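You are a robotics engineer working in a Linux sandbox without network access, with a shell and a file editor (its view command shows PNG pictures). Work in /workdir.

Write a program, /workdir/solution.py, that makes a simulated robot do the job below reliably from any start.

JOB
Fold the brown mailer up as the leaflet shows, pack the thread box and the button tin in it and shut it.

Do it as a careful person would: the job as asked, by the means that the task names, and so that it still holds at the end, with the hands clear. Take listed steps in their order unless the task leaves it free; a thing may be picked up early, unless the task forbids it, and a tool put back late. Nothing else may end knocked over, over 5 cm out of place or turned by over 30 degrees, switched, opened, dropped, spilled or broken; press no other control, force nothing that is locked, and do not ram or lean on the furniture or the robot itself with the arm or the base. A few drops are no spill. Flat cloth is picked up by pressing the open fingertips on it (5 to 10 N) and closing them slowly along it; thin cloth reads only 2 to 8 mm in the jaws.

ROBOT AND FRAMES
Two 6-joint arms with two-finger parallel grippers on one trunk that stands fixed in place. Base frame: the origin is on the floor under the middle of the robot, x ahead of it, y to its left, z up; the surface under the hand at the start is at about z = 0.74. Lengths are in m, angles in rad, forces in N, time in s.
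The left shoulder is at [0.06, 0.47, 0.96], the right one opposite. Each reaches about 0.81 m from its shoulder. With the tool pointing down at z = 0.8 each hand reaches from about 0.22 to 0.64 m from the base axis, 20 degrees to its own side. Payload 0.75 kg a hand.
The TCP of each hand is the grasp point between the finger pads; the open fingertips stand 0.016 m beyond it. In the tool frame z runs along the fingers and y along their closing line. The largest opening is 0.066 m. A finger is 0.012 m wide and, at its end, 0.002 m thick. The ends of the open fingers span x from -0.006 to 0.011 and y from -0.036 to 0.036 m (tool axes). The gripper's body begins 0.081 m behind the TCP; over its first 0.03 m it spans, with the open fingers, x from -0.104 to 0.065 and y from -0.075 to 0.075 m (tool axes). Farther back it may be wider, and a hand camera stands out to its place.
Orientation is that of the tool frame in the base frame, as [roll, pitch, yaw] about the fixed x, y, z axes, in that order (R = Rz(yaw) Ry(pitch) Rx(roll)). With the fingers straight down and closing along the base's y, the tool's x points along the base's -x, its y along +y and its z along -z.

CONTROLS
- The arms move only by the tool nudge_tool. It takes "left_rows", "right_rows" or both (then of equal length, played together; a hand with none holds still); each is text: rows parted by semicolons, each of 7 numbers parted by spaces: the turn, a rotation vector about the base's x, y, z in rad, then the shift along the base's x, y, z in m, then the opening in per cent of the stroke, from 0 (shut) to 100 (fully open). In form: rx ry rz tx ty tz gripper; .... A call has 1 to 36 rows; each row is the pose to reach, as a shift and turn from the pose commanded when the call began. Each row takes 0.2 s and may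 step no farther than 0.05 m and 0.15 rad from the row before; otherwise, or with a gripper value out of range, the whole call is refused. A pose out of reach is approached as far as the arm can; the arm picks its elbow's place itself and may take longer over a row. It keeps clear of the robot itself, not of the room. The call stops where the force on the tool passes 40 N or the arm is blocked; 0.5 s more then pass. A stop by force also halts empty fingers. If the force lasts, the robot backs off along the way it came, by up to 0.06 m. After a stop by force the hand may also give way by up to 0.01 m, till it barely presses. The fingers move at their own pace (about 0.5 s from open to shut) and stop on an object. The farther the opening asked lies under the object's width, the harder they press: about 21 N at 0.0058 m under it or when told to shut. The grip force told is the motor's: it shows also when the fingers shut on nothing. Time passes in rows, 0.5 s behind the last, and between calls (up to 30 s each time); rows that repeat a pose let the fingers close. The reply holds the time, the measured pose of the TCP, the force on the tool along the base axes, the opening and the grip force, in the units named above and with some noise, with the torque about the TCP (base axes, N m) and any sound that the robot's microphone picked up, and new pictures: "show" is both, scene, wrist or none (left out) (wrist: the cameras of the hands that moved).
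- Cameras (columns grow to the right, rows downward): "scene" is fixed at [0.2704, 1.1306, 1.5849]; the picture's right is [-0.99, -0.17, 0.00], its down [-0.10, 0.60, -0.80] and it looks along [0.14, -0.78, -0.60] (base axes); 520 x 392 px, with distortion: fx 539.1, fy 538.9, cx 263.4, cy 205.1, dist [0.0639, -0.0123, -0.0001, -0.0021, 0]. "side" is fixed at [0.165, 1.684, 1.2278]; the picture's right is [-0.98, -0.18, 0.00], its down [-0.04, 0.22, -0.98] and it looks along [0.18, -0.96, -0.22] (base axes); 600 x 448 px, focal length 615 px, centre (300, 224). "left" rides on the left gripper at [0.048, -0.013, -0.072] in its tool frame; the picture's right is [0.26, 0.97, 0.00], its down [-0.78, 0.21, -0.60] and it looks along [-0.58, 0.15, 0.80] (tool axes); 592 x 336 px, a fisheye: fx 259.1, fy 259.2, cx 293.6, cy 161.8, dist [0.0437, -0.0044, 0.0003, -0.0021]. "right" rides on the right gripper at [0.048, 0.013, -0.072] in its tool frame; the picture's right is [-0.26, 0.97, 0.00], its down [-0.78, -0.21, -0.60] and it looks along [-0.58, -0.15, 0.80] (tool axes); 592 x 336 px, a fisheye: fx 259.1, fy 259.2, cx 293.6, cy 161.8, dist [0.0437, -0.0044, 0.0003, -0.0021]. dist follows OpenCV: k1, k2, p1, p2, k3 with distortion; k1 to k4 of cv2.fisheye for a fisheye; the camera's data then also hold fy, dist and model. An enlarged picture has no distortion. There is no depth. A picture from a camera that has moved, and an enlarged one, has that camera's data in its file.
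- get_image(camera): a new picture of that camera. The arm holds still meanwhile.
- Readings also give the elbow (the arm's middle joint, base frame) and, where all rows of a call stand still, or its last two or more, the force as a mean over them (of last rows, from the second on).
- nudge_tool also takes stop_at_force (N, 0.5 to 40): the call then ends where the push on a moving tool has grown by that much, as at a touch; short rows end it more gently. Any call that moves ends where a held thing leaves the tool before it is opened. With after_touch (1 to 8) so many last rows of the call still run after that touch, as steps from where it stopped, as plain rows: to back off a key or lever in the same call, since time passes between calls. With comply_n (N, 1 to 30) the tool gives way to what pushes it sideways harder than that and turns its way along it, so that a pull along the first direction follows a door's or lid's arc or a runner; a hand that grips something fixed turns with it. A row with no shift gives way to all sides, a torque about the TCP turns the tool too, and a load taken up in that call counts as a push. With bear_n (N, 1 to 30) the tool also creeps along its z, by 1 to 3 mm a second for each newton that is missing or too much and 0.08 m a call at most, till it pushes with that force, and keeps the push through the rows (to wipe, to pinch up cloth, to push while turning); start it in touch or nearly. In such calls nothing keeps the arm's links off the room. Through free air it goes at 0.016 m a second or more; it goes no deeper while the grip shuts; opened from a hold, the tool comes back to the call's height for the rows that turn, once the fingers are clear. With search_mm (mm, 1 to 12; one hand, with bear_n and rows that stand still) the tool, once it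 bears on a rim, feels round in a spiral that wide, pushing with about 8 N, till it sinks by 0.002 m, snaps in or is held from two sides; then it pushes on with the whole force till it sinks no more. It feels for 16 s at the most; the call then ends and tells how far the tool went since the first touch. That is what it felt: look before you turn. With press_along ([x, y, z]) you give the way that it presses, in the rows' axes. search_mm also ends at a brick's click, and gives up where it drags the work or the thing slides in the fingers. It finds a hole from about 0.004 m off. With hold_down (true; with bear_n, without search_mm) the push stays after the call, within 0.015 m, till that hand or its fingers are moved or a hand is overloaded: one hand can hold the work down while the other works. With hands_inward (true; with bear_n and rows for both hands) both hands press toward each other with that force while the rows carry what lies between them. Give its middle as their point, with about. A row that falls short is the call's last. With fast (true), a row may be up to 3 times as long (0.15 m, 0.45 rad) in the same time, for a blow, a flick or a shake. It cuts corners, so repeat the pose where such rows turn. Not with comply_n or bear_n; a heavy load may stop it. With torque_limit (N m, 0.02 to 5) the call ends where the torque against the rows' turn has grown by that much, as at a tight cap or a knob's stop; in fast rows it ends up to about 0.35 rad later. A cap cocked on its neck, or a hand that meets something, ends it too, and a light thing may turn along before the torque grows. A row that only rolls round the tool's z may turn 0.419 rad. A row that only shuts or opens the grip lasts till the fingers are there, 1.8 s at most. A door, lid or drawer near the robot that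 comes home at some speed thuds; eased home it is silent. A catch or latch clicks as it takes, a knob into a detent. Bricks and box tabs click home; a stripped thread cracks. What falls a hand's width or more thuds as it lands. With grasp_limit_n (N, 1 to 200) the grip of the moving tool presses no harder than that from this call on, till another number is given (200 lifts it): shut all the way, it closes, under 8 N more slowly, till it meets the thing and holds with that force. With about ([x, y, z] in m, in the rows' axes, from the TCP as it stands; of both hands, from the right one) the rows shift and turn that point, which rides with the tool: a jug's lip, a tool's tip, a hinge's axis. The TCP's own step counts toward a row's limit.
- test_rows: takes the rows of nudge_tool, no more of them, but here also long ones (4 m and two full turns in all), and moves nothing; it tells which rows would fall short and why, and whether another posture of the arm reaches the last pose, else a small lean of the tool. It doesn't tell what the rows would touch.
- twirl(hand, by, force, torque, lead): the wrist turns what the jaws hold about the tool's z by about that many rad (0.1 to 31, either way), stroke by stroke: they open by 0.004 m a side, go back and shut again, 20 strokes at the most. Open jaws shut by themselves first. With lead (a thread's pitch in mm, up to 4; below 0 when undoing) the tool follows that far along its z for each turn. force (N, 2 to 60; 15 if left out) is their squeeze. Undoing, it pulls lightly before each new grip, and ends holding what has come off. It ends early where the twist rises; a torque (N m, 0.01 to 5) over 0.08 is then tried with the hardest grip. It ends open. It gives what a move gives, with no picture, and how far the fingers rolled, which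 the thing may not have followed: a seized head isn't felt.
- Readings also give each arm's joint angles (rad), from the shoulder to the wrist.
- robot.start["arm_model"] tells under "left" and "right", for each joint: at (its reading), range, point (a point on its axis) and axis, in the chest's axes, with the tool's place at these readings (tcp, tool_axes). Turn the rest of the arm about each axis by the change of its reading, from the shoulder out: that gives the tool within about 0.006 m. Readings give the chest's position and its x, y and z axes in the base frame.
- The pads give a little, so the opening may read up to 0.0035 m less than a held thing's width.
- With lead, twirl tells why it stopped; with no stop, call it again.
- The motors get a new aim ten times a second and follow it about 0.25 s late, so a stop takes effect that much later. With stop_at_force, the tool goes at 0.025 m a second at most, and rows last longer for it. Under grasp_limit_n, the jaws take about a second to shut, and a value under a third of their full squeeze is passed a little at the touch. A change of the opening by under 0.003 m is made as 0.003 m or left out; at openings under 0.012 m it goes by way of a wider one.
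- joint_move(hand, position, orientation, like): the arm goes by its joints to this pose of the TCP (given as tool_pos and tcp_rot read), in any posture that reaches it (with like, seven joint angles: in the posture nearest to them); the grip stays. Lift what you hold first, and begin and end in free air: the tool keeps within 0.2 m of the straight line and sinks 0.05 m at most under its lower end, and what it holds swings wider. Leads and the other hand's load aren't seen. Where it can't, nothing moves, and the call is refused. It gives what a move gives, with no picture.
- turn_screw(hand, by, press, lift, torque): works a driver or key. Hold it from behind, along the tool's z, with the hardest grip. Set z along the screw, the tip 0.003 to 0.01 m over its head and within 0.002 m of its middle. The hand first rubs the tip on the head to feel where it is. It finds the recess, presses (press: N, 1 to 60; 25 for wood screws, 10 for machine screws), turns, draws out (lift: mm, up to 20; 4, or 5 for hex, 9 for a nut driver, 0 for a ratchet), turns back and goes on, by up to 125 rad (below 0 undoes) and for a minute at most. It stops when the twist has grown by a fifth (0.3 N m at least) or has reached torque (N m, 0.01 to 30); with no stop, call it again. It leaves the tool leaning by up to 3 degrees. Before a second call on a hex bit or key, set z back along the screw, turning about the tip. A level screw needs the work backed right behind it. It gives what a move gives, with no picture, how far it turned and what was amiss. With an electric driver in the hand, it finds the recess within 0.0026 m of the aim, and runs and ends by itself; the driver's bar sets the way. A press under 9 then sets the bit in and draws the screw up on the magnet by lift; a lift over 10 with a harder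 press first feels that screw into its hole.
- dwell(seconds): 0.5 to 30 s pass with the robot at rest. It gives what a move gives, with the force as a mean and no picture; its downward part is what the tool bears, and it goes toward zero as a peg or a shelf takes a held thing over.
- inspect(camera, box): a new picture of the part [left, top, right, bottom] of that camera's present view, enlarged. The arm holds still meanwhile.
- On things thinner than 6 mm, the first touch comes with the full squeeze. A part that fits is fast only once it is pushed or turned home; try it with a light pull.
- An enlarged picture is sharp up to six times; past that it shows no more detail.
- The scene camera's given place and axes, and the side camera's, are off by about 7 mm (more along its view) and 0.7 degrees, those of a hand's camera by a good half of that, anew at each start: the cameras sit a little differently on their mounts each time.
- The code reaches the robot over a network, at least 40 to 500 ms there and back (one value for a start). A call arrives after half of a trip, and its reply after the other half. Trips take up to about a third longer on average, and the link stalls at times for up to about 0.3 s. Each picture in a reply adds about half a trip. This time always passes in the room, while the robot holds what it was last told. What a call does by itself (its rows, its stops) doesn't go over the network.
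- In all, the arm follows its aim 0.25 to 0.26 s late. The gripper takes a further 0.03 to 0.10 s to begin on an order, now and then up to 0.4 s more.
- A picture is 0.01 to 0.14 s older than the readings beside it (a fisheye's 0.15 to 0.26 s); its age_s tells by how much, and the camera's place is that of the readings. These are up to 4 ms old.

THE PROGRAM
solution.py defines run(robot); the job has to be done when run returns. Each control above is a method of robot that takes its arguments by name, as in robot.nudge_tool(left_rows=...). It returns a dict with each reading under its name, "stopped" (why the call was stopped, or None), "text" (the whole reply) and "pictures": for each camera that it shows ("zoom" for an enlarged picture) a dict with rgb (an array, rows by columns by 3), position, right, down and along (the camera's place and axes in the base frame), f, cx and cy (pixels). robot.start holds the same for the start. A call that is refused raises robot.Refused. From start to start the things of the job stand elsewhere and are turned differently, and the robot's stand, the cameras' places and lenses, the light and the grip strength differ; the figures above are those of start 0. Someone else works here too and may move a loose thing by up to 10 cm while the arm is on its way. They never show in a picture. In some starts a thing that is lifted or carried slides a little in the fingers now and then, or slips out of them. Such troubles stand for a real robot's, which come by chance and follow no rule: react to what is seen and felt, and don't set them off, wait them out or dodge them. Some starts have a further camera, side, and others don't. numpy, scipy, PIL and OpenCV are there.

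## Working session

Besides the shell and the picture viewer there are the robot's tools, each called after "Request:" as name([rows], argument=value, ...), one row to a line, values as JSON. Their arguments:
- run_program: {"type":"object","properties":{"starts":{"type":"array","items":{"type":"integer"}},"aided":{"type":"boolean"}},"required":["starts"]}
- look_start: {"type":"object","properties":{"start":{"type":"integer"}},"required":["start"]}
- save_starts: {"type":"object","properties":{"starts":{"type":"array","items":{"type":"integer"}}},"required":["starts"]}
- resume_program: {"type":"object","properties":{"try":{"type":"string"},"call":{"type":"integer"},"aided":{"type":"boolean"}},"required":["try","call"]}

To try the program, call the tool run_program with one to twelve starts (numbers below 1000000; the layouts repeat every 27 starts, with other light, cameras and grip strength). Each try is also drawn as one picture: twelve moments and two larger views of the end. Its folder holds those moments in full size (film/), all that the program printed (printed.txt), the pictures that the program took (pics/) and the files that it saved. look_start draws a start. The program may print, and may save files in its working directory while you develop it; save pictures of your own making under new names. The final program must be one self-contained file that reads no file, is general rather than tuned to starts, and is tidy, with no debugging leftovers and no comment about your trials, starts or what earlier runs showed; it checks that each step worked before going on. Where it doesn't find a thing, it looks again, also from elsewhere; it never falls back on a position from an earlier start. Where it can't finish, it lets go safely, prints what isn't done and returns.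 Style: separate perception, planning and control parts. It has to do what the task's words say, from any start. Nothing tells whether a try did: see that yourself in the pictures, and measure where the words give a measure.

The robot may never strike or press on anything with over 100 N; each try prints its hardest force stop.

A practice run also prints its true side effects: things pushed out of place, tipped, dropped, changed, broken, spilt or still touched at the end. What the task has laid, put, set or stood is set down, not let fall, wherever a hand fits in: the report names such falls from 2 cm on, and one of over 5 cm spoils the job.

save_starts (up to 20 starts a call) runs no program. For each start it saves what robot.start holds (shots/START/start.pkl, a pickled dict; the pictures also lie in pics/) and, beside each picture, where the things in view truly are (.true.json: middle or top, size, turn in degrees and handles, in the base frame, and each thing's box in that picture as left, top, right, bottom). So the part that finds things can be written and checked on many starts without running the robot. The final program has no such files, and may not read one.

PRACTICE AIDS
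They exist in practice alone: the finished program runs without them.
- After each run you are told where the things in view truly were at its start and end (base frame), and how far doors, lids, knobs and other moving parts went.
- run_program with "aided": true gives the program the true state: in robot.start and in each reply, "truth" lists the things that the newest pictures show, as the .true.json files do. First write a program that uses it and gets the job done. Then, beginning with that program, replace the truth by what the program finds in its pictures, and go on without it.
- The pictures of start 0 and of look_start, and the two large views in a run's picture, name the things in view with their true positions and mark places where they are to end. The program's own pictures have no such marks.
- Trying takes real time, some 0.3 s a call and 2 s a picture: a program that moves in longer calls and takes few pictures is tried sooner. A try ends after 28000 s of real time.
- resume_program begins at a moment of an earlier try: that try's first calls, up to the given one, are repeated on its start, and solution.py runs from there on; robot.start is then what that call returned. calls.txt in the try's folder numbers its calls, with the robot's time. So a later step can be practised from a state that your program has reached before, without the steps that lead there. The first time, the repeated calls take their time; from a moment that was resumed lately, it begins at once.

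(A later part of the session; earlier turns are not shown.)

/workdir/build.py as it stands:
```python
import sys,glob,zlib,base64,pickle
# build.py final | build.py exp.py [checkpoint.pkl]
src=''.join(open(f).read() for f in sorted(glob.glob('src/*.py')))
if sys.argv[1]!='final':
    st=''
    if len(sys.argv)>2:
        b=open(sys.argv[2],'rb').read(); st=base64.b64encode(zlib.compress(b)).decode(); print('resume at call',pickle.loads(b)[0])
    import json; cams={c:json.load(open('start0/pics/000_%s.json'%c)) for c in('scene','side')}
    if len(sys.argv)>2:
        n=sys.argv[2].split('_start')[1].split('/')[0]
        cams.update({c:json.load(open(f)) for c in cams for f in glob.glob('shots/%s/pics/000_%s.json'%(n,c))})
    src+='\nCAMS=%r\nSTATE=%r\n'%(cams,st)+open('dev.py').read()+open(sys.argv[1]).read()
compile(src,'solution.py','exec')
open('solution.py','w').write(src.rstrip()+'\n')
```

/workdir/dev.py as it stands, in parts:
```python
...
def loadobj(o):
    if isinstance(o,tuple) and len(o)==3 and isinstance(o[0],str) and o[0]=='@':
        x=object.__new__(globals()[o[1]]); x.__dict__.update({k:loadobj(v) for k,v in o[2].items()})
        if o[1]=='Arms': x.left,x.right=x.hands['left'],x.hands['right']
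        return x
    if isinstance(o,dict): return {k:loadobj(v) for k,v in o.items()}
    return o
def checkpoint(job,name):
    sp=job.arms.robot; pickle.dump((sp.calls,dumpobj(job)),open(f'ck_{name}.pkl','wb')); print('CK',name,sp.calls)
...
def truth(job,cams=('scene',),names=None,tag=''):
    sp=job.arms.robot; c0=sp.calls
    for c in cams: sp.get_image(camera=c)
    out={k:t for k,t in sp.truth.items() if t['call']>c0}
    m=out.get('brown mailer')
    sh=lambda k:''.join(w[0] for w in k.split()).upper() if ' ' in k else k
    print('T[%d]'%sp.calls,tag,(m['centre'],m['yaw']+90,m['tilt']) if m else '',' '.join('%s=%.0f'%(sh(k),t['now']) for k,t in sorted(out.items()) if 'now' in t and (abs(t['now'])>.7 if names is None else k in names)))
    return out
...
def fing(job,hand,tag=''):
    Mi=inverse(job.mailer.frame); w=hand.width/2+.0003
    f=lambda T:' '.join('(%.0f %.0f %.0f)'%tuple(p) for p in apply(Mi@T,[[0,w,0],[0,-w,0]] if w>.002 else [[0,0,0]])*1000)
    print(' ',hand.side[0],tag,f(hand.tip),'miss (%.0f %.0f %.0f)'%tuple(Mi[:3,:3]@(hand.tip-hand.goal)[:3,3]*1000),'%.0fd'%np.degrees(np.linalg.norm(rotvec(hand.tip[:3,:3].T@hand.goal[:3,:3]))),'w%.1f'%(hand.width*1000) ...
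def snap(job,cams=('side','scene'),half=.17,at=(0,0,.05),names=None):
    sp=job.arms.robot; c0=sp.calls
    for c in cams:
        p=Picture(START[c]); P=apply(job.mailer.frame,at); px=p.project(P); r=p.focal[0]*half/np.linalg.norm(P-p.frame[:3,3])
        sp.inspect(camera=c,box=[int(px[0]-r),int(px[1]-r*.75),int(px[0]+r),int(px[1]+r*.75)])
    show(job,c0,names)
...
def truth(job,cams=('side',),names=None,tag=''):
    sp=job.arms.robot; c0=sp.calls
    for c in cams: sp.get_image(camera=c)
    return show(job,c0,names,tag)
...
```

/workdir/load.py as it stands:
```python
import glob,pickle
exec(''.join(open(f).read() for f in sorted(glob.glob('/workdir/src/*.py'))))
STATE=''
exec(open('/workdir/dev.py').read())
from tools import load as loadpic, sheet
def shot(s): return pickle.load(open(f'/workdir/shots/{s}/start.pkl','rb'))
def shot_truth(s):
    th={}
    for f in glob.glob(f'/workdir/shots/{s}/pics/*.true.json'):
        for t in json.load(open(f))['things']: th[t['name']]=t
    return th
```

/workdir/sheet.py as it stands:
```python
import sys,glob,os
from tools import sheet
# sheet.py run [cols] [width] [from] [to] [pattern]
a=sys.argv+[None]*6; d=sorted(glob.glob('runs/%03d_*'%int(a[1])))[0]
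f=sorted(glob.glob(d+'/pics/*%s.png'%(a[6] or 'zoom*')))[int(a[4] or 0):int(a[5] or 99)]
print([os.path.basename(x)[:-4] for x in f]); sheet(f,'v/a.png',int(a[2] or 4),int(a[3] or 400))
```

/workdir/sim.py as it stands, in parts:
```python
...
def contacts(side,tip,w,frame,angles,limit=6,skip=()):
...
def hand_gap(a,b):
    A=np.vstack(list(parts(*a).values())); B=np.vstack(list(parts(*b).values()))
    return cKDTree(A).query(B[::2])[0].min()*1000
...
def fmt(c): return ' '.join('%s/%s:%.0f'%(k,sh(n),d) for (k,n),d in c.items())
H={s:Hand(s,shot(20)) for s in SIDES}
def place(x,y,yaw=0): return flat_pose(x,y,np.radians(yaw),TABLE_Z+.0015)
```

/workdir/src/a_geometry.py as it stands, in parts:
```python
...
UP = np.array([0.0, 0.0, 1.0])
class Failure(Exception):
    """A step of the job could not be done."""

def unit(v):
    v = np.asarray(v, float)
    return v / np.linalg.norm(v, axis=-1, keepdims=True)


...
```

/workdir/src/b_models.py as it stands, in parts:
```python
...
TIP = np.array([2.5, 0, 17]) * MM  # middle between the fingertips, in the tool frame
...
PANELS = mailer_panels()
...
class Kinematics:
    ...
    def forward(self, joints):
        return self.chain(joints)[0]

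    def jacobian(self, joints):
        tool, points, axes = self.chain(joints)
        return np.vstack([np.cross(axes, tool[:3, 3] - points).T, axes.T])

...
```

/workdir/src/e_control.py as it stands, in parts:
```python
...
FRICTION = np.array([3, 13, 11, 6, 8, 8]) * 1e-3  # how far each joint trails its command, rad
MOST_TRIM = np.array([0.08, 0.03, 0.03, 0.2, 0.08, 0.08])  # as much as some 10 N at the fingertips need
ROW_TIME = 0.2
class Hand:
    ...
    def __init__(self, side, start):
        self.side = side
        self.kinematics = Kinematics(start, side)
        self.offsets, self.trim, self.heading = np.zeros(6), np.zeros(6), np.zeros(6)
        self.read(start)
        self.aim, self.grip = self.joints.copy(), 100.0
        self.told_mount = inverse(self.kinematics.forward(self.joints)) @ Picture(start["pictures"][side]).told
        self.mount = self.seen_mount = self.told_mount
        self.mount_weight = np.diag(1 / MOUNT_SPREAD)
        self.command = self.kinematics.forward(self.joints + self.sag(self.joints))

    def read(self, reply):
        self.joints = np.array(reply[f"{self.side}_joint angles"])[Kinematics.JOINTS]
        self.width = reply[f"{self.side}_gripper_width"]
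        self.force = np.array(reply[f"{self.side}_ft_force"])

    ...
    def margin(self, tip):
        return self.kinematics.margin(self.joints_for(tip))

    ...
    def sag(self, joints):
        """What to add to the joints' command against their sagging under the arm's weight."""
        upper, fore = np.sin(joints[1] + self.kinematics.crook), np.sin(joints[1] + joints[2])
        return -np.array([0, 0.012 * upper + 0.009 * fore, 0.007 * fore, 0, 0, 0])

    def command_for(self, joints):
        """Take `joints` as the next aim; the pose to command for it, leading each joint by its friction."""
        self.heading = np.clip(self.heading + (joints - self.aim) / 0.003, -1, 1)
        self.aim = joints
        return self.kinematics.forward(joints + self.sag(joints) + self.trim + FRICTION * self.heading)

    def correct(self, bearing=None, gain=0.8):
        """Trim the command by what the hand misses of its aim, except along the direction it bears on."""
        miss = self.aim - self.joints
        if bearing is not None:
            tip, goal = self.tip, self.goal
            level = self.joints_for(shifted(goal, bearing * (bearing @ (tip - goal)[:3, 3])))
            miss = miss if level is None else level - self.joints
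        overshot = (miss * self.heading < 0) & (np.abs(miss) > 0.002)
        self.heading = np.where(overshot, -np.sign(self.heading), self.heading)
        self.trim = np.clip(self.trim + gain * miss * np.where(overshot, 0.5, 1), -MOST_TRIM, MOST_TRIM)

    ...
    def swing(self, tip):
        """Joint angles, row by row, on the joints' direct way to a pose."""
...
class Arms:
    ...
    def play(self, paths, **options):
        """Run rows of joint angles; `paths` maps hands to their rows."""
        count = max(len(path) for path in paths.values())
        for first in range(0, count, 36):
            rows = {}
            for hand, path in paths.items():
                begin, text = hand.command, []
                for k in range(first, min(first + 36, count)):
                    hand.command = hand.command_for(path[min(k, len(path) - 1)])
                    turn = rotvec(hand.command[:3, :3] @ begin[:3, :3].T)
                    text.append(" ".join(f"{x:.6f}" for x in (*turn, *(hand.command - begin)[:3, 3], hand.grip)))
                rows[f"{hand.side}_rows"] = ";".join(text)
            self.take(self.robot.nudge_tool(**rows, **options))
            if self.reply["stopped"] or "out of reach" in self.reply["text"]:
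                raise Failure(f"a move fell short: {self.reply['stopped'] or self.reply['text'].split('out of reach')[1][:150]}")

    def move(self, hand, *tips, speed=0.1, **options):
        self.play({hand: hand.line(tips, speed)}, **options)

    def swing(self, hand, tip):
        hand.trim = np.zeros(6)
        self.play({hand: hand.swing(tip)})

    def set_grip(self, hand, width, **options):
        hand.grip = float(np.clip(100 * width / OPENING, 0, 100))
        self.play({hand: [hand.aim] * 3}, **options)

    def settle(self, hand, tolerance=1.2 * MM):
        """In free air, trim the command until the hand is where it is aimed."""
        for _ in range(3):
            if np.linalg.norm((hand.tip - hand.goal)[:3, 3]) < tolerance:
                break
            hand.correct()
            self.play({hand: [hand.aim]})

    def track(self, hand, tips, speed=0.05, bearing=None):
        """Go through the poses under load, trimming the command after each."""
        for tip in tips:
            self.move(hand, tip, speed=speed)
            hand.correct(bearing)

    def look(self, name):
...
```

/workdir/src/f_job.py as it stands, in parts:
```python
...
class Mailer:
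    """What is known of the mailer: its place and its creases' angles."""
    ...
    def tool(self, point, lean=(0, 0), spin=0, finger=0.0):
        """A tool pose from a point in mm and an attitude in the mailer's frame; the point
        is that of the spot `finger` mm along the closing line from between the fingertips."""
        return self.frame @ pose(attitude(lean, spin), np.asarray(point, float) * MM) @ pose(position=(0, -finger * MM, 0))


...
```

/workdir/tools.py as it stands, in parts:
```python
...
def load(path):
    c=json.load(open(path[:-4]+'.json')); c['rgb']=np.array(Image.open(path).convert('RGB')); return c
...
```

Request:
resume_program(try="011_start20", call=37, aided=true)

```text
start 20: the program ran to its end; ended at 120 s after 19 calls; force stops 0; side effects: parcel is still touched; picture: runs/018_start20/film.png
truly, at the start (base frame, m): brown mailer middle [0.335, 0.095, 0.741], turned -80.0 degrees; thread box middle [0.421, -0.202, 0.753], turned 24.0 degrees; brown mailer inside top [0.339, 0.095, 0.743], turned -80.0 degrees; button tin middle [0.461, -0.277, 0.752], turned 38.0 degrees; brown mailer back wall middle [0.415, 0.109, 0.741], turned to -0.0 degrees (shut 90.0, open 0.0); brown mailer front wall middle [0.256, 0.08, 0.741], turned to -0.0 degrees (shut 90.0, open 0.0); brown mailer left outer wall middle [0.314, 0.211, 0.741], turned to -0.0 degrees (shut 90.0, open 0.0); brown mailer right outer wall middle [0.356, -0.022, 0.741], turned to -0.0 degrees (shut 90.0, open 0.0); brown mailer left back ear middle [0.394, 0.214, 0.741], turned to 0.0 degrees (shut 90.0, open 0.0); brown mailer left front ear middle [0.238, 0.186, 0.741], turned to -0.0 degrees (shut 90.0, open 0.0); brown mailer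 right back ear middle [0.432, 0.003, 0.741], turned to 0.0 degrees (shut 90.0, open 0.0); brown mailer right front ear middle [0.276, -0.025, 0.741], turned to -0.0 degrees (shut 90.0, open 0.0); brown mailer left wall top middle [0.308, 0.243, 0.741], turned to -0.0 degrees (shut 90.0, open 0.0); brown mailer right wall top middle [0.362, -0.054, 0.741], turned to -0.0 degrees (shut 90.0, open 0.0); brown mailer lid middle [0.493, 0.123, 0.741], turned to -0.0 degrees (shut 90.0, open 0.0); brown mailer left inner wall middle [0.303, 0.275, 0.741], turned to -0.0 degrees (shut 90.0, open 0.0)
truly, at the end (base frame, m): brown mailer middle [0.354, 0.096, 0.741], turned -81.0 degrees; thread box middle [0.421, -0.202, 0.753], turned 24.0 degrees; brown mailer inside top [0.358, 0.096, 0.743], turned -81.0 degrees; button tin middle [0.461, -0.277, 0.752], turned 38.0 degrees; brown mailer left back ear middle [0.416, 0.214, 0.742], turned to -0.0 degrees (shut 90.0, open 0.0); brown mailer right outer wall middle [0.372, -0.021, 0.742], turned to 0.0 degrees (shut 90.0, open 0.0); brown mailer left lid wing middle [0.497, 0.218, 0.742], turned to 0.0 degrees (shut 90.0, open 0.0); brown mailer right front ear middle [0.292, -0.023, 0.742], turned to 0.0 degrees (shut 90.0, open 0.0); brown mailer front wall middle [0.274, 0.083, 0.742], turned to 0.0 degrees (shut 90.0, open 0.0); brown mailer right wall top middle [0.377, -0.053, 0.742], turned to -0.0 degrees (shut 90.0, open 0.0); brown mailer back wall middle [0.434, 0.108, 0.742], turned to 0.0 degrees (shut 90.0, open 0.0); brown mailer left outer wall middle [0.335, 0.212, 0.742], turned to 0.1 degrees (shut 90.0, open 0.0); brown mailer right back ear middle [0.449, 0.002, 0.742], turned to 0.0 degrees (shut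 90.0, open 0.0); brown mailer lid middle [0.512, 0.121, 0.742], turned to -0.0 degrees (shut 90.0, open 0.0); brown mailer left wall top middle [0.33, 0.245, 0.742], turned to 0.1 degrees (shut 90.0, open 0.0); brown mailer right inner wall middle [0.382, -0.085, 0.742], turned to -0.0 degrees (shut 90.0, open 0.0)
truly, parts that move: brown mailer back wall turns from 90 (shut) to 0 (open) degrees: -0 at the start, -0 to -0 on the way, 0 at the end; brown mailer front wall turns from 90 (shut) to 0 (open) degrees: -0 at the start, -0 to -0 on the way, 0 at the end; brown mailer left outer wall turns from 90 (shut) to 0 (open) degrees: -0 at the start, -0 to 0.1 on the way, 0.1 at the end; brown mailer right outer wall turns from 90 (shut) to 0 (open) degrees: -0 at the start, -0 to -0 on the way, 0 at the end; brown mailer left back ear turns from 90 (shut) to 0 (open) degrees: 0 at the start, 0 to 0 on the way, -0 at the end; brown mailer left front ear turns from 90 (shut) to 0 (open) degrees: -0 at the start, -0 to -0 on the way, 0 at the end; brown mailer right back ear turns from 90 (shut) to 0 (open) degrees: 0 at the start, 0 to 0 on the way, 0 at the end; brown mailer right front ear turns from 90 (shut) to 0 (open) degrees: -0 at the start, -0 to -0 on the way, 0 at the end
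  r hold (-18 -57 6) miss (7 5 14) 2d w0.0 T[45]  (363 97 741 y4 t0) 
  l over (112 103 9) (46 103 12) miss (-1 -0 0) 1d w66.0 
CK over 48
  l down (115 100 -3) (48 100 0) miss (1 -3 2) 1d w66.0 
  l close (91 101 0) miss (10 -2 3) 2d w0.1 T[51]  (356 97 741 y8 t0) 
  l 5 (83 103 0) miss (3 0 2) 1d w0.0 T[53]  (356 97 741 y8 t0) 
CK up 54
T[56]  (354 96 741 y9 t0) 
CK end 56
```

```bash
cd /workdir && ls runs/018_start20/pics; python3 sheet.py 18 2 600 0 9 '*'; python3 - <<'E'
import pickle
L=pickle.load(open('/workdir/runs/018_start20/log.pkl','rb'))
for e in L:
    if e['call'] in (44,49,50): print(e['call'],e['kw'],e['r']['text'][:900])
E
```

```text
063_side.json
063_side.png
071_zoom.json
071_zoom.png
073_zoom.json
073_zoom.png
074_left.json
074_left.png
076_zoom.json
076_zoom.png
['063_side', '071_zoom', '073_zoom', '074_left', '076_zoom']
44 {} t: 100.5
left_tool_pos: [0.2786, 0.1472, 0.8785]
left_tcp_rot: [3.117, -0.026, 1.588]
left_ft_force: [3.2, -6.5, -1.2]
left_torque: [0.13, 0.19, 0.06]
left_gripper_width: 0.066
left_grip_force: 0.1
left_joint angles: [0.993, 0.262, 0.0, 1.855, -0.04, 1.033, -0.539]
left_elbow: [0.134, 0.3571, 1.234]
right_tool_pos: [0.3362, 0.0297, 0.7588]
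right_tcp_rot: [2.618, 0.653, 3.065]
right_ft_force: [-2.0, -4.7, 11.6]
right_torque: [0.12, 0.24, 0.13]
right_gripper_width: 0.0
right_grip_force: 26.0
right_joint angles: [1.189, 0.78, 0.0, 1.691, -1.766, 0.367, 2.723]
right_elbow: [0.154, -0.235, 1.1312]
right joints allow a turn about the tool's z of: [0.349, -2.443]
chest position: [-0.0002, 0.0, 0.9599]
chest axes: [[1.0, 0.0, 0.0001], [0.0, 1.0, 0.0], [-0.0001, 0.0, 1.0]]
49 {} t: 107.9
left_tool_pos: [0.4369, 0.1974, 0.7573]
left_tcp_rot: [-3.107, -0.023, 1.59]
left_ft_force: [-7.8, 7.2, 7.5]
left_torque: [0.1, 0.14, -0.12]
left_gripper_width: 0.066
left_grip_force: 0.0
left_joint angles: [0.625, 0.716, 0.0, 1.541, 0.002, 0.927, -0.929]
left_elbow: [0.256, 0.3281, 1.1472]
right_tool_pos: [0.3369, 0.0302, 0.7587]
right_tcp_rot: [2.616, 0.655, 3.063]
right_ft_force: [-1.6, -2.7, 9.8]
right_torque: [0.08, 0.15, 0.09]
right_gripper_width: 0.0
right_grip_force: 25.9
right_joint angles: [1.189, 0.782, 0.0, 1.688, -1.768, 0.368, 2.724]
right_elbow: [0.1551, -0.2351, 1.131]
left joints allow a turn about the tool's z of: [2.094, -3.84]
chest position: [-0.0003, 0.0, 0.9599]
chest axes: [[1.0, 0.0, 0.0002], [0.0, 1.0, 0.0], [-0.0002, 0.0, 1.0]]
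50 {'grasp_limit_n': 8} t: 113.9
left_tool_pos: [0.4462, 0.1997, 0.759]
left_tcp_rot: [-3.124, -0.015, 1.609]
left_ft_force: [0.9, 2.6, 3.6]
left_mean force: [-1.72, 2.7, 5.15]
left_torque: [-0.15, -0.14, 0.05]
left_gripper_width: 0.0001
left_grip_force: 0.7
left_joint angles: [0.613, 0.719, 0.0, 1.529, -0.003, 0.918, -0.918]
left_elbow: [0.258, 0.331, 1.146]
right_tool_pos: [0.3374, 0.0308, 0.7588]
right_tcp_rot: [2.615, 0.656, 3.061]
right_ft_force: [-1.2, -1.8, 9.8]
right_mean force: [-1.01, -2.38, 9.62]
right_torque: [0.08, 0.03, 0.09]
right_gripper_width: 0.0
right_grip_force: 26.0
right_joint angles: [1.189, 0.784, 0.0, 1.686, -1.77, 0.37, 2.724]
right_elbow: [0.1551, -0.234, 1.13]
left joints allow a turn about the tool's z of: [2.094, -3.84]
chest position: [-0.0002, 0.0, 0.9599]
chest axes: [[1.0, 0.0, 0.0001], [0.0, 1.0, 0.0], [-0.0001, 0.0, 1.0]]
```

View /workdir/v/a.png

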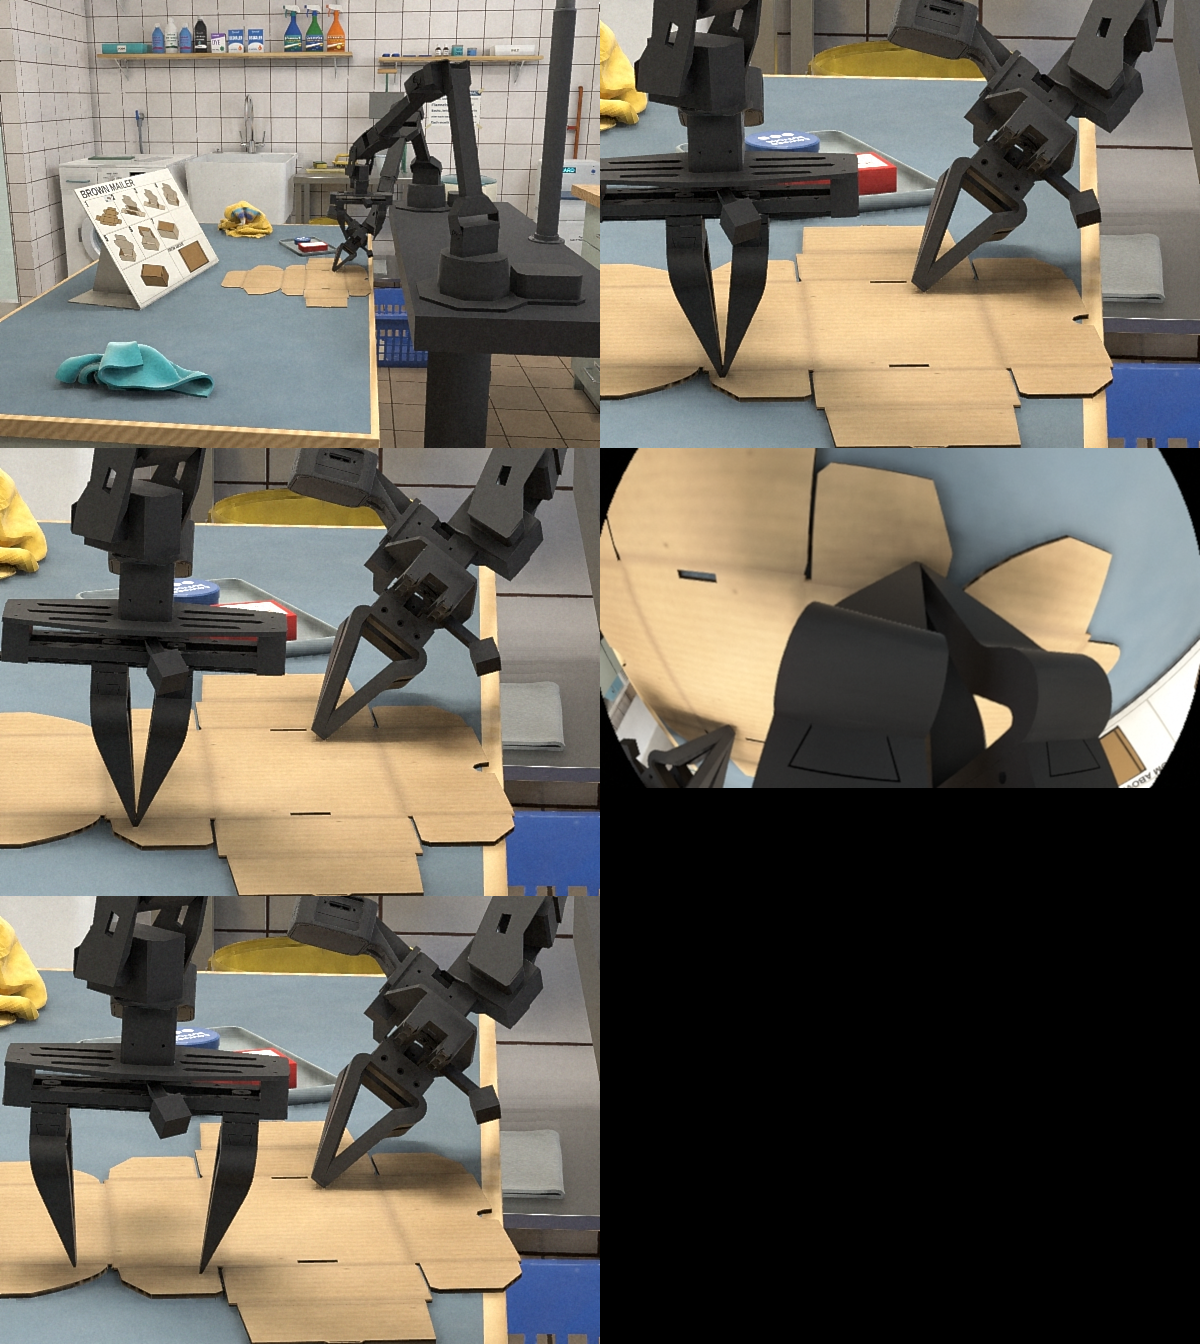

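```bash
cd /workdir && python3 - <<'E'
s=open('src/e_control.py').read()
s=s.replace('''MOST_TRIM =''','''STIFFNESS = np.array([45, 265, 227, 10.4, 37, 10.4])  # N m a radian
MOST_TRIM =''')
s=s.replace('''        self.read(start)
        self.aim,''','''        self.push, self.pushing_finger = np.zeros(3), 0
        self.read(start)
        self.aim,''')
s=s.replace('''    def command_for(self, joints):''','''    def strain(self, joints):
        """What to add to the joints' command so that the pushing finger exerts its push."""
        lever = self.kinematics.forward(joints)[:3, :3] @ (TIP + [0, self.pushing_finger * self.width / 2, 0])
        return self.kinematics.jacobian(joints).T @ np.r_[self.push, np.cross(lever, self.push)] / STIFFNESS

    def command_for(self, joints):''')
s=s.replace("joints + self.sag(joints) + self.trim +","joints + self.sag(joints) + self.strain(joints) + self.trim +")
s=s.replace('''    def track(self''','''    def press(self, hand, force, finger=0):
        """Bear down where the hand stands with about that force."""
        hand.push, hand.pushing_finger = -UP * force, finger
        self.play({hand: [hand.aim] * 2})

    def track(self''')
open('src/e_control.py','w').write(s)
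s=open('dev.py').read()
s=s.replace("        if o[1]=='Arms':","        if o[1]=='Hand':\n            for k,v in dict(push=np.zeros(3),pushing_finger=0).items(): x.__dict__.setdefault(k,v)\n        if o[1]=='Arms':")
s=s.replace("'w%.1f'%(hand.width*1000),end=' ')","'w%.1f'%(hand.width*1000),'F(%.0f %.0f %.0f)'%tuple(Mi[:3,:3]@hand.force),end=' ')")
open('dev.py','w').write(s)
E
cat > exp.py <<'E'
def experiment(job):
    A=job.arms; L,R=A.left,A.right; M=job.mailer
    A.set_grip(R,0)
    Hd=lambda z:M.tool((-25,-62,z),(-38,-25),0)
    A.swing(R,Hd(60)); A.move(R,Hd(14),speed=.05); A.settle(R); A.move(R,Hd(4),speed=.02); A.press(R,12); fing(job,R,'hold'); truth(job)
    T=lambda p,le,f=-33.3:M.tool(p,(le,0),-90,f)
    v=103
    A.swing(L,T((46,v,60),2)); A.move(L,T((46,v,8),2),speed=.05); A.settle(L); fing(job,L,'over'); print()
    checkpoint(job,'over')
    A.move(L,T((46,v,0),2),speed=.02); fing(job,L,'down'); print()
    A.press(L,12,-1); fing(job,L,'press'); print()
    A.set_grip(L,.045,grasp_limit_n=6); fing(job,L,'close'); snap(job,('side',))
    f=-L.width*500-.3; u=46+33.3+f
    for a in (5,10,15,22,30,38,45):
        A.move(L,T((u,v,0),2-a,f),speed=.015); fing(job,L,a); snap(job,('side',))
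    A.look('left')
    checkpoint(job,'up')
    A.set_grip(L,.066); snap(job,('side',))
E
python3 build.py exp.py runs/011_start20/ck_slid.pkl
```

```text
resume at call 37
```

Request:
resume_program(try="011_start20", call=37, aided=true)

```text
start 20: the program ran to its end; ended at 138 s after 35 calls; force stops 0; side effects: parcel is still touched; parcel left side is still touched; picture: runs/019_start20/film.png
truly, at the start (base frame, m): brown mailer middle [0.335, 0.095, 0.741], turned -80.0 degrees; thread box middle [0.421, -0.202, 0.753], turned 24.0 degrees; brown mailer inside top [0.339, 0.095, 0.743], turned -80.0 degrees; button tin middle [0.461, -0.277, 0.752], turned 38.0 degrees; brown mailer back wall middle [0.415, 0.109, 0.741], turned to -0.0 degrees (shut 90.0, open 0.0); brown mailer front wall middle [0.256, 0.08, 0.741], turned to -0.0 degrees (shut 90.0, open 0.0); brown mailer left outer wall middle [0.314, 0.211, 0.741], turned to -0.0 degrees (shut 90.0, open 0.0); brown mailer right outer wall middle [0.356, -0.022, 0.741], turned to -0.0 degrees (shut 90.0, open 0.0); brown mailer left back ear middle [0.394, 0.214, 0.741], turned to 0.0 degrees (shut 90.0, open 0.0); brown mailer left front ear middle [0.238, 0.186, 0.741], turned to -0.0 degrees (shut 90.0, open 0.0); brown mailer right back ear middle [0.432, 0.003, 0.741], turned to 0.0 degrees (shut 90.0, open 0.0); brown mailer right front ear middle [0.276, -0.025, 0.741], turned to -0.0 degrees (shut 90.0, open 0.0); brown mailer left wall top middle [0.308, 0.243, 0.741], turned to -0.0 degrees (shut 90.0, open 0.0); brown mailer right wall top middle [0.362, -0.054, 0.741], turned to -0.0 degrees (shut 90.0, open 0.0); brown mailer lid middle [0.493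, 0.123, 0.741], turned to -0.0 degrees (shut 90.0, open 0.0); brown mailer left inner wall middle [0.303, 0.275, 0.741], turned to -0.0 degrees (shut 90.0, open 0.0)
truly, at the end (base frame, m): brown mailer middle [0.362, 0.095, 0.741], turned -86.0 degrees; thread box middle [0.421, -0.202, 0.753], turned 24.0 degrees; brown mailer inside top [0.366, 0.095, 0.743], turned -86.0 degrees; button tin middle [0.461, -0.277, 0.752], turned 38.0 degrees; brown mailer left back ear middle [0.434, 0.208, 0.742], turned to 0.0 degrees (shut 90.0, open 0.0); brown mailer right outer wall middle [0.37, -0.023, 0.742], turned to 0.0 degrees (shut 90.0, open 0.0); brown mailer right front ear middle [0.29, -0.018, 0.742], turned to 0.0 degrees (shut 90.0, open 0.0); brown mailer left outer wall middle [0.354, 0.213, 0.741], turned to -0.0 degrees (shut 90.0, open 0.0); brown mailer left wall top middle [0.351, 0.245, 0.741], turned to 0.3 degrees (shut 90.0, open 0.0); brown mailer front wall middle [0.281, 0.089, 0.742], turned to 0.0 degrees (shut 90.0, open 0.0); brown mailer right wall top middle [0.372, -0.056, 0.742], turned to -0.0 degrees (shut 90.0, open 0.0); brown mailer left inner wall middle [0.349, 0.277, 0.742], turned to 0.0 degrees (shut 90.0, open 0.0); brown mailer left lid wing middle [0.515, 0.204, 0.742], turned to 0.0 degrees (shut 90.0, open 0.0); brown mailer back wall middle [0.443, 0.1, 0.741], turned to 0.0 degrees (shut 90.0, open 0.0); brown mailer right back ear middle [0.449, -0.007, 0.742], turned to 0.0 degrees (shut 90.0, open 0.0); brown mailer right inner wall middle [0.375, -0.088, 0.742], turned to -0.0 degrees (shut 90.0, open 0.0)
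truly, parts that move: brown mailer back wall turns from 90 (shut) to 0 (open) degrees: -0 at the start, -0 to -0 on the way, 0 at the end; brown mailer front wall turns from 90 (shut) to 0 (open) degrees: -0 at the start, -0 to -0 on the way, 0 at the end; brown mailer left outer wall turns from 90 (shut) to 0 (open) degrees: -0 at the start, -0 to -0 on the way, -0 at the end; brown mailer right outer wall turns from 90 (shut) to 0 (open) degrees: -0 at the start, -0 to -0 on the way, 0 at the end; brown mailer left back ear turns from 90 (shut) to 0 (open) degrees: 0 at the start, 0 to 0 on the way, 0 at the end; brown mailer left front ear turns from 90 (shut) to 0 (open) degrees: -0 at the start, -0 to -0 on the way, 0 at the end; brown mailer right back ear turns from 90 (shut) to 0 (open) degrees: 0 at the start, 0 to 0 on the way, 0 at the end; brown mailer right front ear turns from 90 (shut) to 0 (open) degrees: -0 at the start, -0 to -0 on the way, 0 at the end
  r hold (-22 -61 6) miss (2 1 2) 3d w0.0 F(1 -1 13) T[46]  (361 95 741 y4 t0) 
  l over (113 104 6) (47 104 8) miss (1 1 0) 1d w66.0 F(-6 5 2) 
CK over 51
  l down (117 100 1) (50 101 2) miss (4 -2 3) 1d w66.0 F(-4 5 3) 
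  l press (117 101 -1) (50 102 0) miss (4 -1 1) 1d w66.0 F(-5 3 17) 
  l close (109 99 -1) (52 101 0) miss (1 -3 1) 2d w56.1 F(-5 2 18) T[55]  (362 95 741 y4 t0) 
  l 5 (98 101 3) (53 101 1) miss (-4 -2 0) 0d w45.1 F(2 -4 6) T[57]  (362 95 741 y4 t0) 
  l 10 (98 101 6) (53 101 0) miss (-4 -2 -1) 1d w44.7 F(7 -6 5) T[59]  (362 95 741 y4 t0) 
  l 15 (97 102 10) (53 101 1) miss (-4 -2 -1) 1d w44.4 F(8 -6 5) T[61]  (362 95 741 y4 t0) 
  l 22 (95 102 16) (53 100 1) miss (-4 -2 -1) 2d w44.1 F(8 -7 2) T[63]  (362 95 741 y4 t0) 
  l 30 (91 103 21) (51 101 1) miss (-5 -1 -2) 3d w43.9 F(9 -8 3) T[65]  (362 95 741 y4 t0) 
  l 38 (86 105 26) (49 103 1) miss (-6 1 -3) 3d w43.8 F(4 -3 11) T[67]  (362 95 741 y4 t0) 
  l 45 (82 103 30) (49 101 2) miss (-6 -1 -3) 3d w43.0 F(4 -4 18) T[69]  (362 95 741 y4 t0) 
CK up 70
T[72]  (362 95 741 y4 t0) 
CK end 72
```

```bash
cd /workdir && cat > exp.py <<'E'
def experiment(job):
    A=job.arms; L,R=A.left,A.right; M=job.mailer
    T=lambda p,le,f=-33.3:M.tool(p,(le,0),-90,f)
    v=103; le=4.5
    A.move(L,T((44,v,4),le),speed=.02); fing(job,L,'down'); print()
    A.move(L,T((44,v,0),le),speed=.02); fing(job,L,'down'); print()
    A.press(L,12,-1); fing(job,L,'press'); print()
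    A.set_grip(L,.045,grasp_limit_n=8); fing(job,L,'close'); snap(job,('side',))
    f=-L.width*500-.3; u=44+33.3+f
    for a in (3,6,10,15,22,30,38,45):
        A.move(L,T((u,v,0),le-a,f),speed=.015); fing(job,L,a); snap(job,('side',))
        if L.width<.046: break
    A.look('left')
    checkpoint(job,'up')
    A.set_grip(L,.066); snap(job,('side',))
E
python3 build.py exp.py runs/019_start20/ck_over.pkl
```

```text
resume at call 51
```

Request:
resume_program(try="019_start20", call=51, aided=true)

```text
start 20: the program ran to its end; ended at 126 s after 14 calls; force stops 0; side effects: parcel is still touched; parcel left back ear is still touched; parcel left side is still touched; picture: runs/020_start20/film.png
truly, at the start (base frame, m): brown mailer middle [0.335, 0.095, 0.741], turned -80.0 degrees; thread box middle [0.421, -0.202, 0.753], turned 24.0 degrees; brown mailer inside top [0.339, 0.095, 0.743], turned -80.0 degrees; button tin middle [0.461, -0.277, 0.752], turned 38.0 degrees; brown mailer back wall middle [0.415, 0.109, 0.741], turned to -0.0 degrees (shut 90.0, open 0.0); brown mailer front wall middle [0.256, 0.08, 0.741], turned to -0.0 degrees (shut 90.0, open 0.0); brown mailer left outer wall middle [0.314, 0.211, 0.741], turned to -0.0 degrees (shut 90.0, open 0.0); brown mailer right outer wall middle [0.356, -0.022, 0.741], turned to -0.0 degrees (shut 90.0, open 0.0); brown mailer left back ear middle [0.394, 0.214, 0.741], turned to 0.0 degrees (shut 90.0, open 0.0); brown mailer left front ear middle [0.238, 0.186, 0.741], turned to -0.0 degrees (shut 90.0, open 0.0); brown mailer right back ear middle [0.432, 0.003, 0.741], turned to 0.0 degrees (shut 90.0, open 0.0); brown mailer right front ear middle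 [0.276, -0.025, 0.741], turned to -0.0 degrees (shut 90.0, open 0.0); brown mailer left wall top middle [0.308, 0.243, 0.741], turned to -0.0 degrees (shut 90.0, open 0.0); brown mailer right wall top middle [0.362, -0.054, 0.741], turned to -0.0 degrees (shut 90.0, open 0.0); brown mailer lid middle [0.493, 0.123, 0.741], turned to -0.0 degrees (shut 90.0, open 0.0); brown mailer left inner wall middle [0.303, 0.275, 0.741], turned to -0.0 degrees (shut 90.0, open 0.0)
truly, at the end (base frame, m): brown mailer middle [0.359, 0.096, 0.741], turned -84.0 degrees; thread box middle [0.421, -0.202, 0.753], turned 24.0 degrees; brown mailer inside top [0.363, 0.096, 0.743], turned -84.0 degrees; button tin middle [0.461, -0.277, 0.752], turned 38.0 degrees; brown mailer left back ear middle [0.428, 0.211, 0.742], turned to 1.5 degrees (shut 90.0, open 0.0); brown mailer right outer wall middle [0.371, -0.021, 0.742], turned to 0.0 degrees (shut 90.0, open 0.0); brown mailer right front ear middle [0.291, -0.019, 0.742], turned to 0.0 degrees (shut 90.0, open 0.0); brown mailer left outer wall middle [0.347, 0.213, 0.741], turned to -0.0 degrees (shut 90.0, open 0.0); brown mailer front wall middle [0.279, 0.088, 0.742], turned to 0.0 degrees (shut 90.0, open 0.0); brown mailer right wall top middle [0.374, -0.054, 0.742], turned to -0.0 degrees (shut 90.0, open 0.0); brown mailer left lid wing middle [0.509, 0.21, 0.742], turned to -0.0 degrees (shut 90.0, open 0.0); brown mailer left wall top middle [0.344, 0.246, 0.741], turned to 0.1 degrees (shut 90.0, open 0.0); brown mailer back wall middle [0.44, 0.104, 0.742], turned to -0.0 degrees (shut 90.0, open 0.0); brown mailer left inner wall middle [0.341, 0.278, 0.742], turned to 0.0 degrees (shut 90.0, open 0.0); brown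 mailer right back ear middle [0.449, -0.003, 0.742], turned to 0.0 degrees (shut 90.0, open 0.0); brown mailer right inner wall middle [0.378, -0.086, 0.742], turned to -0.0 degrees (shut 90.0, open 0.0)
truly, parts that move: brown mailer back wall turns from 90 (shut) to 0 (open) degrees: -0 at the start, -0 to 11.1 on the way, -0 at the end; brown mailer front wall turns from 90 (shut) to 0 (open) degrees: -0 at the start, -0 to -0 on the way, 0 at the end; brown mailer left outer wall turns from 90 (shut) to 0 (open) degrees: -0 at the start, -0 to -0 on the way, -0 at the end; brown mailer right outer wall turns from 90 (shut) to 0 (open) degrees: -0 at the start, -0 to -0 on the way, 0 at the end; brown mailer left back ear turns from 90 (shut) to 0 (open) degrees: 0 at the start, -0.8 to 1.5 on the way, 1.5 at the end; brown mailer left front ear turns from 90 (shut) to 0 (open) degrees: -0 at the start, -0 to -0 on the way, 0 at the end; brown mailer right back ear turns from 90 (shut) to 0 (open) degrees: 0 at the start, 0 to 0 on the way, 0 at the end; brown mailer right front ear turns from 90 (shut) to 0 (open) degrees: -0 at the start, -0 to -0 on the way, 0 at the end
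  l down (110 100 1) (43 101 6) miss (-1 -2 2) 1d w66.0 F(-8 7 2) 
  l down (111 100 -3) (45 100 2) miss (1 -3 2) 1d w66.0 F(-7 5 4) 
  l press (112 99 -3) (48 99 1) miss (3 -4 1) 1d w64.3 F(-5 1 20) 
  l close (110 99 -3) (57 100 0) miss (6 -4 1) 2d w52.0 F(-7 5 15) T[56]  (363 94 741 y3 t0) 
  l 3 (106 103 -2) (53 102 -2) miss (2 -0 -1) 1d w52.0 F(11 -10 3) T[58]  (361 95 741 y5 t0) 
  l 6 (105 103 0) (53 102 -1) miss (2 -1 -1) 1d w51.9 F(11 -8 3) T[60]  (360 95 741 y5 t0) BW=3
  l 10 (104 103 3) (52 103 -2) miss (1 0 -2) 1d w51.7 F(11 -7 4) T[62]  (360 96 741 y5 t0) BW=7
  l 15 (102 105 7) (50 104 -2) miss (-1 1 -2) 1d w51.7 F(11 -7 3) T[64]  (359 96 741 y6 t0) BW=11
FAILURE a move fell short: stopped in row 4 (left hand): the held thing left the tool; the commanded pose is now the measured one
CK end 65
```

```bash
cd /workdir
cat > t.py <<'E'
from sim import *
def arc(e,a,r,v,off=-1.5):
    a=np.radians(a); return (e*(51.5+r*np.cos(a)-off*np.sin(a)),v,r*np.sin(a)+off*np.cos(a))
PL=(place(.362,.095,4),place(.365,.2,0),place(.365,.15,-20))
holds={1:((-25,-62,5),(-38,-25),0),-1:((25,-62,5),(-10,-35),0)}
for e,nm in((1,'back'),(-1,'front')):
  print(nm)
  for a,v,sp in ((0,90,0),(15,88,0),(30,75,0),(50,75,0),(70,75,0),(50,75,25),(70,75,45),(90,75,60),(110,75,75)):
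    ang={nm:a,f'left {nm} ear':25}
    if e<0: ang['back']=90
    M=Mailer(PL[0]); Ts=[Mailer(pl).tool(arc(e,a,45,v,-2.5),(0,55),e*sp,33.3) for pl in PL]
    print(a,sp,np.array([H['left'].margin(T) for T in Ts])*100,'gap %.0f'%hand_gap(('left',Ts[0],66),('right',M.tool(*holds[e]),0)),fmt(contacts('left',Ts[0],66,PL[0],ang,8)))
E
python3 t.py
```

```text
back
0 0 [49.8 49.3 29.4] gap 165 f+/back:5 f+/LBE:-1
15 0 [53.  52.7 32.5] gap 166 f+/back:2 f+/LBE:-1
30 0 [55.8 56.2 36.3] gap 158 f+/back:-1 f+/lid:7 f+/LBE:-1 f+/LW:3
50 0 [60.8 61.4 41.6] gap 155 f+/back:-1 f+/LBE:-1 f+/LW:5
70 0 [65.4 66.2 46.8] gap 146 f+/back:-1 f+/LBE:-1 f+/LW:7 f-/lid:3 f-/tuck:7 f-/LW:2 rail/LW:-1
50 25 [57.6 57.9 37.1] gap 169 f+/back:-1 f+/LBE:-1 f-/lid:2 f-/LW:3
70 45 [59.4 59.4 38.7] gap 163 f+/back:-1 f+/LBE:-1 f-/LW:7 rail/LW:-1
90 60 [60.8 60.8 40.8] gap 156 f+/back:-1 f+/lid:4 f+/LBE:-1 f+/LW:2 cam/LW:3 rail/LW:3
110 75 [60.9 60.7 41.8] gap 149 f+/back:-1 f+/lid:3 f+/LBE:-1 f+/LW:-1
front
0 0 [59.5 52.4 63.4] gap 138 f+/front:5 f+/LFE:-1
15 0 [59.1 51.6 67.4] gap 132 f+/front:2 f+/LFE:-1
30 0 [62.3 52.6 71. ] gap 116 f+/front:-1 f+/LFE:-1
50 0 [64.1 55.  73.9] gap 108 f+/front:-1 f+/LFE:-1
70 0 [67.5 59.3 74.6] gap 99 f+/front:-1 f+/LFE:-1
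50 25 [60.  50.1 75.4] gap 129 f+/front:-1 f+/LFE:-1
70 45 [59.9 50.8 76.2] gap 139 f+/front:-1 f+/LFE:-1
90 60 [61.7 54.  74.1] gap 143 f+/front:-1 f+/LFE:-1
110 75 [45.4 43.1 67. ] gap 141 f+/front:-1 f+/LFE:-1
```

```bash
cd /workdir && python3 - <<'E'
s=open('src/e_control.py').read()
s=s.replace('''            if self.reply["stopped"] or "out of reach" in self.reply["text"]:
                raise Failure(''','''            if self.reply["stopped"] or "out of reach" in self.reply["text"]:
                for hand in paths:
                    hand.halted()
                raise Stopped(''')
s=s.replace('''    def correct(self''','''    def halted(self):
        """A stop has made the measured pose the commanded one."""
        self.aim, self.command = self.joints.copy(), self.kinematics.forward(self.joints)
        self.trim, self.push = np.zeros(6), np.zeros(3)

    def correct(self''')
s=s.replace('''        hand.trim = np.zeros(6)
        self.play''','''        hand.trim, hand.push = np.zeros(6), np.zeros(3)
        self.play''')
open('src/e_control.py','w').write(s)
s=open('src/a_geometry.py').read()
s=s.replace('''def unit(v)''','''class Stopped(Failure):
    """A move ended before its last row."""


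def unit(v)''')
open('src/a_geometry.py','w').write(s)
E
cat > t.py <<'E'
from sim import *
def arc(e,a,r,v,off=-1.5):
    a=np.radians(a); return (e*(51.5+r*np.cos(a)-off*np.sin(a)),v,r*np.sin(a)+off*np.cos(a))
PL=(place(.362,.095,4),place(.365,.2,0),place(.365,.15,-20))
holds={1:((-25,-62,5),(-38,-25),0),-1:((25,-62,5),(-10,-35),0)}
for e,nm,le,sp in((1,'back',(25,42),0),(1,'back',(25,42),90),(1,'back',(25,42),-90),(1,'back',(30,35),45),(-1,'front',(-15,42),0),(-1,'front',(-15,42),-90)):
  print(nm,le,sp)
  for a in (28,45,65,90,120,165):
    ang={nm:a,f'left {nm} ear':25}
    if e<0: ang['back']=90
    M=Mailer(PL[0]); Ts=[Mailer(pl).tool(arc(e,a,42,73,-6),le,sp) for pl in PL]
    print('  ',a,np.array([H['left'].margin(T) for T in Ts])*100,'gap %.0f'%hand_gap(('left',Ts[0],0),('right',M.tool(*holds[e]),0)),fmt(contacts('left',Ts[0],0,PL[0],ang,5,skip=(nm,f'left {nm} ear'))))
E
python3 t.py
```

```text
back (25, 42) 0
   28 [33.7 34.2  4.5] gap 172 f+/LW:-1 f-/lid:-1 f-/LW:-1 rail/LW:3
   45 [37.6 38.2  9.9] gap 169 f+/LW:-1 f-/lid:-1 f-/LW:-1 rail/lid:4 rail/LW:-1
   65 [42.4 43.2 16.7] gap 164 f+/LW:2 f-/lid:0 f-/LW:-1 rail/lid:-1 rail/tuck:1 rail/LW:-1
   90 [47.7 48.7 24.5] gap 156 f-/lid:4 f-/LW:5 cam/LW:-1
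   120 [51.4 52.7 31. ] gap 146 
   165 [49.8 51.3 32.4] gap 136 
back (25, 42) 90
   28 [34.3 34.7  5.7] gap 172 f-/lid:-1 f-/LW:-1 rail/LW:-1
   45 [38.3 38.8 11. ] gap 169 f+/lid:1 f+/LW:1 f-/lid:0 f-/LW:-1 cam/lid:5 cam/LW:-1 rail/LW:-1
   65 [43.1 43.7 17.6] gap 164 f+/lid:1 f+/LW:-1 cam/lid:2 cam/LW:2 rail/LW:-1
   90 [48.3 49.2 25.3] gap 156 f+/lid:4 f+/LW:3 rail/LW:-1
   120 [52.  53.2 31.7] gap 146 
   165 [50.3 51.7 32.9] gap 135 
back (25, 42) -90
   28 [34.6 35.2  6.1] gap 172 f+/lid:-1 f+/LW:-1 rail/LW:-1
   45 [38.5 39.3 11.4] gap 169 f+/lid:-1 f+/LW:-1 f-/lid:1 f-/LW:1 rail/LW:-1
   65 [43.3 44.2 18.1] gap 164 f-/lid:-1 f-/LW:-1 rail/LW:-1 d405/tuck:0
   90 [48.5 49.7 25.7] gap 156 f-/lid:4 f-/LW:3 rail/LW:-1
   120 [52.3 53.8 32.2] gap 146 
   165 [50.7 52.3 33.5] gap 135 
back (30, 35) 45
   28 [29.  30.6 -4.3] gap 172 f+/LW:1 f-/lid:-1 f-/LW:-1 rail/lid:-1 rail/tuck:0 rail/LW:-1
   45 [33.  34.8  2.4] gap 169 f+/lid:4 f+/LW:-1 f-/lid:-1 f-/LW:-1 rail/lid:-1 rail/tuck:-1 rail/LW:-1
   65 [37.9 39.8 10.6] gap 164 f+/lid:2 f+/LW:-1 f-/lid:2 f-/LW:2 cam/lid:1 cam/LW:-1 rail/LW:-1
   90 [43.5 45.6 19.6] gap 156 f+/lid:5 f+/LW:2
   120 [47.7 50.1 27.1] gap 145 
   165 [46.8 49.3 29.4] gap 134 
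front (-15, 42) 0
   28 [27.6 37.3 66.1] gap 146 cam/PLAT:8
   45 [32.9 38.3 66.5] gap 145 
   65 [41.6 41.2 66.8] gap 142 
   90 [42.6 46.7 67.5] gap 139 
   120 [41.9 54.2 68. ] gap 133 
   165 [45.7 60.  67.1] gap 125 
front (-15, 42) -90
   28 [18.3 26.3 -7.9] gap 157 rail/PLAT:0
   45 [14.3 17.8 -1.6] gap 156 rail/PLAT:0
   65 [8.3 7.5 7.3] gap 149 rail/PLAT:8
   90 [ 0.3 -3.1 16.1] gap 141 
   120 [-6.1 -8.2 21.9] gap 138 
   165 [-3.9 -4.7 20.4] gap 130 
```

```bash
cd /workdir && cat > t.py <<'E'
from sim import *
def arc(e,a,r,v,off=-1.5):
    a=np.radians(a); return (e*(51.5+r*np.cos(a)-off*np.sin(a)),v,r*np.sin(a)+off*np.cos(a))
PL=(place(.362,.095,4),place(.365,.2,0),place(.365,.15,-20))
holds={1:((-25,-62,5),(-38,-25),0),-1:((25,-62,5),(-10,-35),0)}
def need(T,w,ang,n):
    for x in range(0,100,5):
        c=contacts('left',T,w,PL[0],{**ang,n:x},1,skip=[k for k in PANELS if k!=n])
        if not c: return x
for e,nm,le,sp in((1,'back',(15,55),-90),(1,'back',(22,52),-90),(1,'back',(22,52),-60),(1,'back',(10,58),-75),(1,'back',(22,52),-120),(1,'back',(22,52),0)):
  print(nm,le,sp)
  for a in (35,50,65,90,120,165):
    ang={nm:a,f'left {nm} ear':25}
    M=Mailer(PL[0]); Ts=[Mailer(pl).tool(arc(e,a,40,75,-6),le,sp) for pl in PL]
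    print('  ',a,np.array([H['left'].margin(T) for T in Ts])*100,'wing',need(Ts[0],0,ang,'left wing'),'ear',need(Ts[0],0,ang,'left back ear'),fmt(contacts('left',Ts[0],0,PL[0],ang,5,skip=(nm,f'left {nm} ear','left wing'))))
E
python3 t.py
```

```text
back (15, 55) -90
   35 [40.5 39.5 16.1] wing 50 ear None f+/lid:2
   50 [43.9 43.  20.1] wing 50 ear None f+/lid:4
   65 [47.2 46.3 24.1] wing 50 ear None f+/lid:5 f-/lid:4
   90 [51.7 51.1 30.2] wing 10 ear 75 f-/lid:4
   120 [54.5 54.2 35. ] wing 0 ear 5 
   165 [51.4 51.4 34.9] wing 0 ear 0 
back (22, 52) -90
   35 [36.  35.1  8.6] wing 60 ear None f+/lid:2
   50 [39.4 38.6 12.9] wing 55 ear None f+/lid:3 f-/lid:4
   65 [42.7 42.  17.4] wing 50 ear None f-/lid:3
   90 [47.5 47.  24.2] wing 0 ear 10 f-/lid:5
   120 [50.6 50.5 29.8] wing 0 ear 0 
   165 [48.2 48.3 30.4] wing 0 ear 0 
back (22, 52) -60
   35 [35.5 34.7  8. ] wing 70 ear None f+/lid:4 f-/lid:3 rail/table:4
   50 [39.  38.2 12.4] wing 70 ear None f-/lid:2
   65 [42.3 41.6 16.9] wing 50 ear None f-/lid:2
   90 [47.1 46.6 23.7] wing 15 ear None 
   120 [50.2 50.1 29.3] wing 0 ear 0 
   165 [47.8 48.  29.9] wing 0 ear 0 rail/table:2
back (10, 58) -75
   35 [42.1 40.9 19.3] wing 40 ear None f+/lid:5
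   50 [45.5 44.4 23.1] wing 50 ear None 
   65 [48.7 47.7 27. ] wing 50 ear None f-/lid:5
   90 [53.1 52.3 32.7] wing 15 ear None f-/lid:4
   120 [55.6 55.1 37.1] wing 0 ear 90 
   165 [51.9 51.7 36.3] wing 0 ear 0 
back (22, 52) -120
   35 [36.3 35.4  9.1] wing 80 ear None f+/lid:2
   50 [39.7 38.9 13.4] wing 65 ear None f+/lid:1
   65 [43.  42.4 17.9] wing 35 ear None f+/lid:3
   90 [47.8 44.  24.7] wing 15 ear None 
   120 [47.7 39.  30.2] wing 0 ear 0 
   165 [37.7 30.  30.7] wing 0 ear 0 cam/LI:4
back (22, 52) 0
   35 [34.9 34.   7.1] wing None ear None f-/lid:3 rail/table:-1
   50 [38.3 37.5 11.5] wing 65 ear None f-/lid:5
   65 [41.7 40.9 16.1] wing 40 ear None 
   90 [46.4 45.9 23. ] wing 5 ear 60 
   120 [49.6 49.4 28.6] wing 0 ear 0 
   165 [47.2 47.2 29.2] wing None ear None rail/table:-3 rail/LI:-1
```

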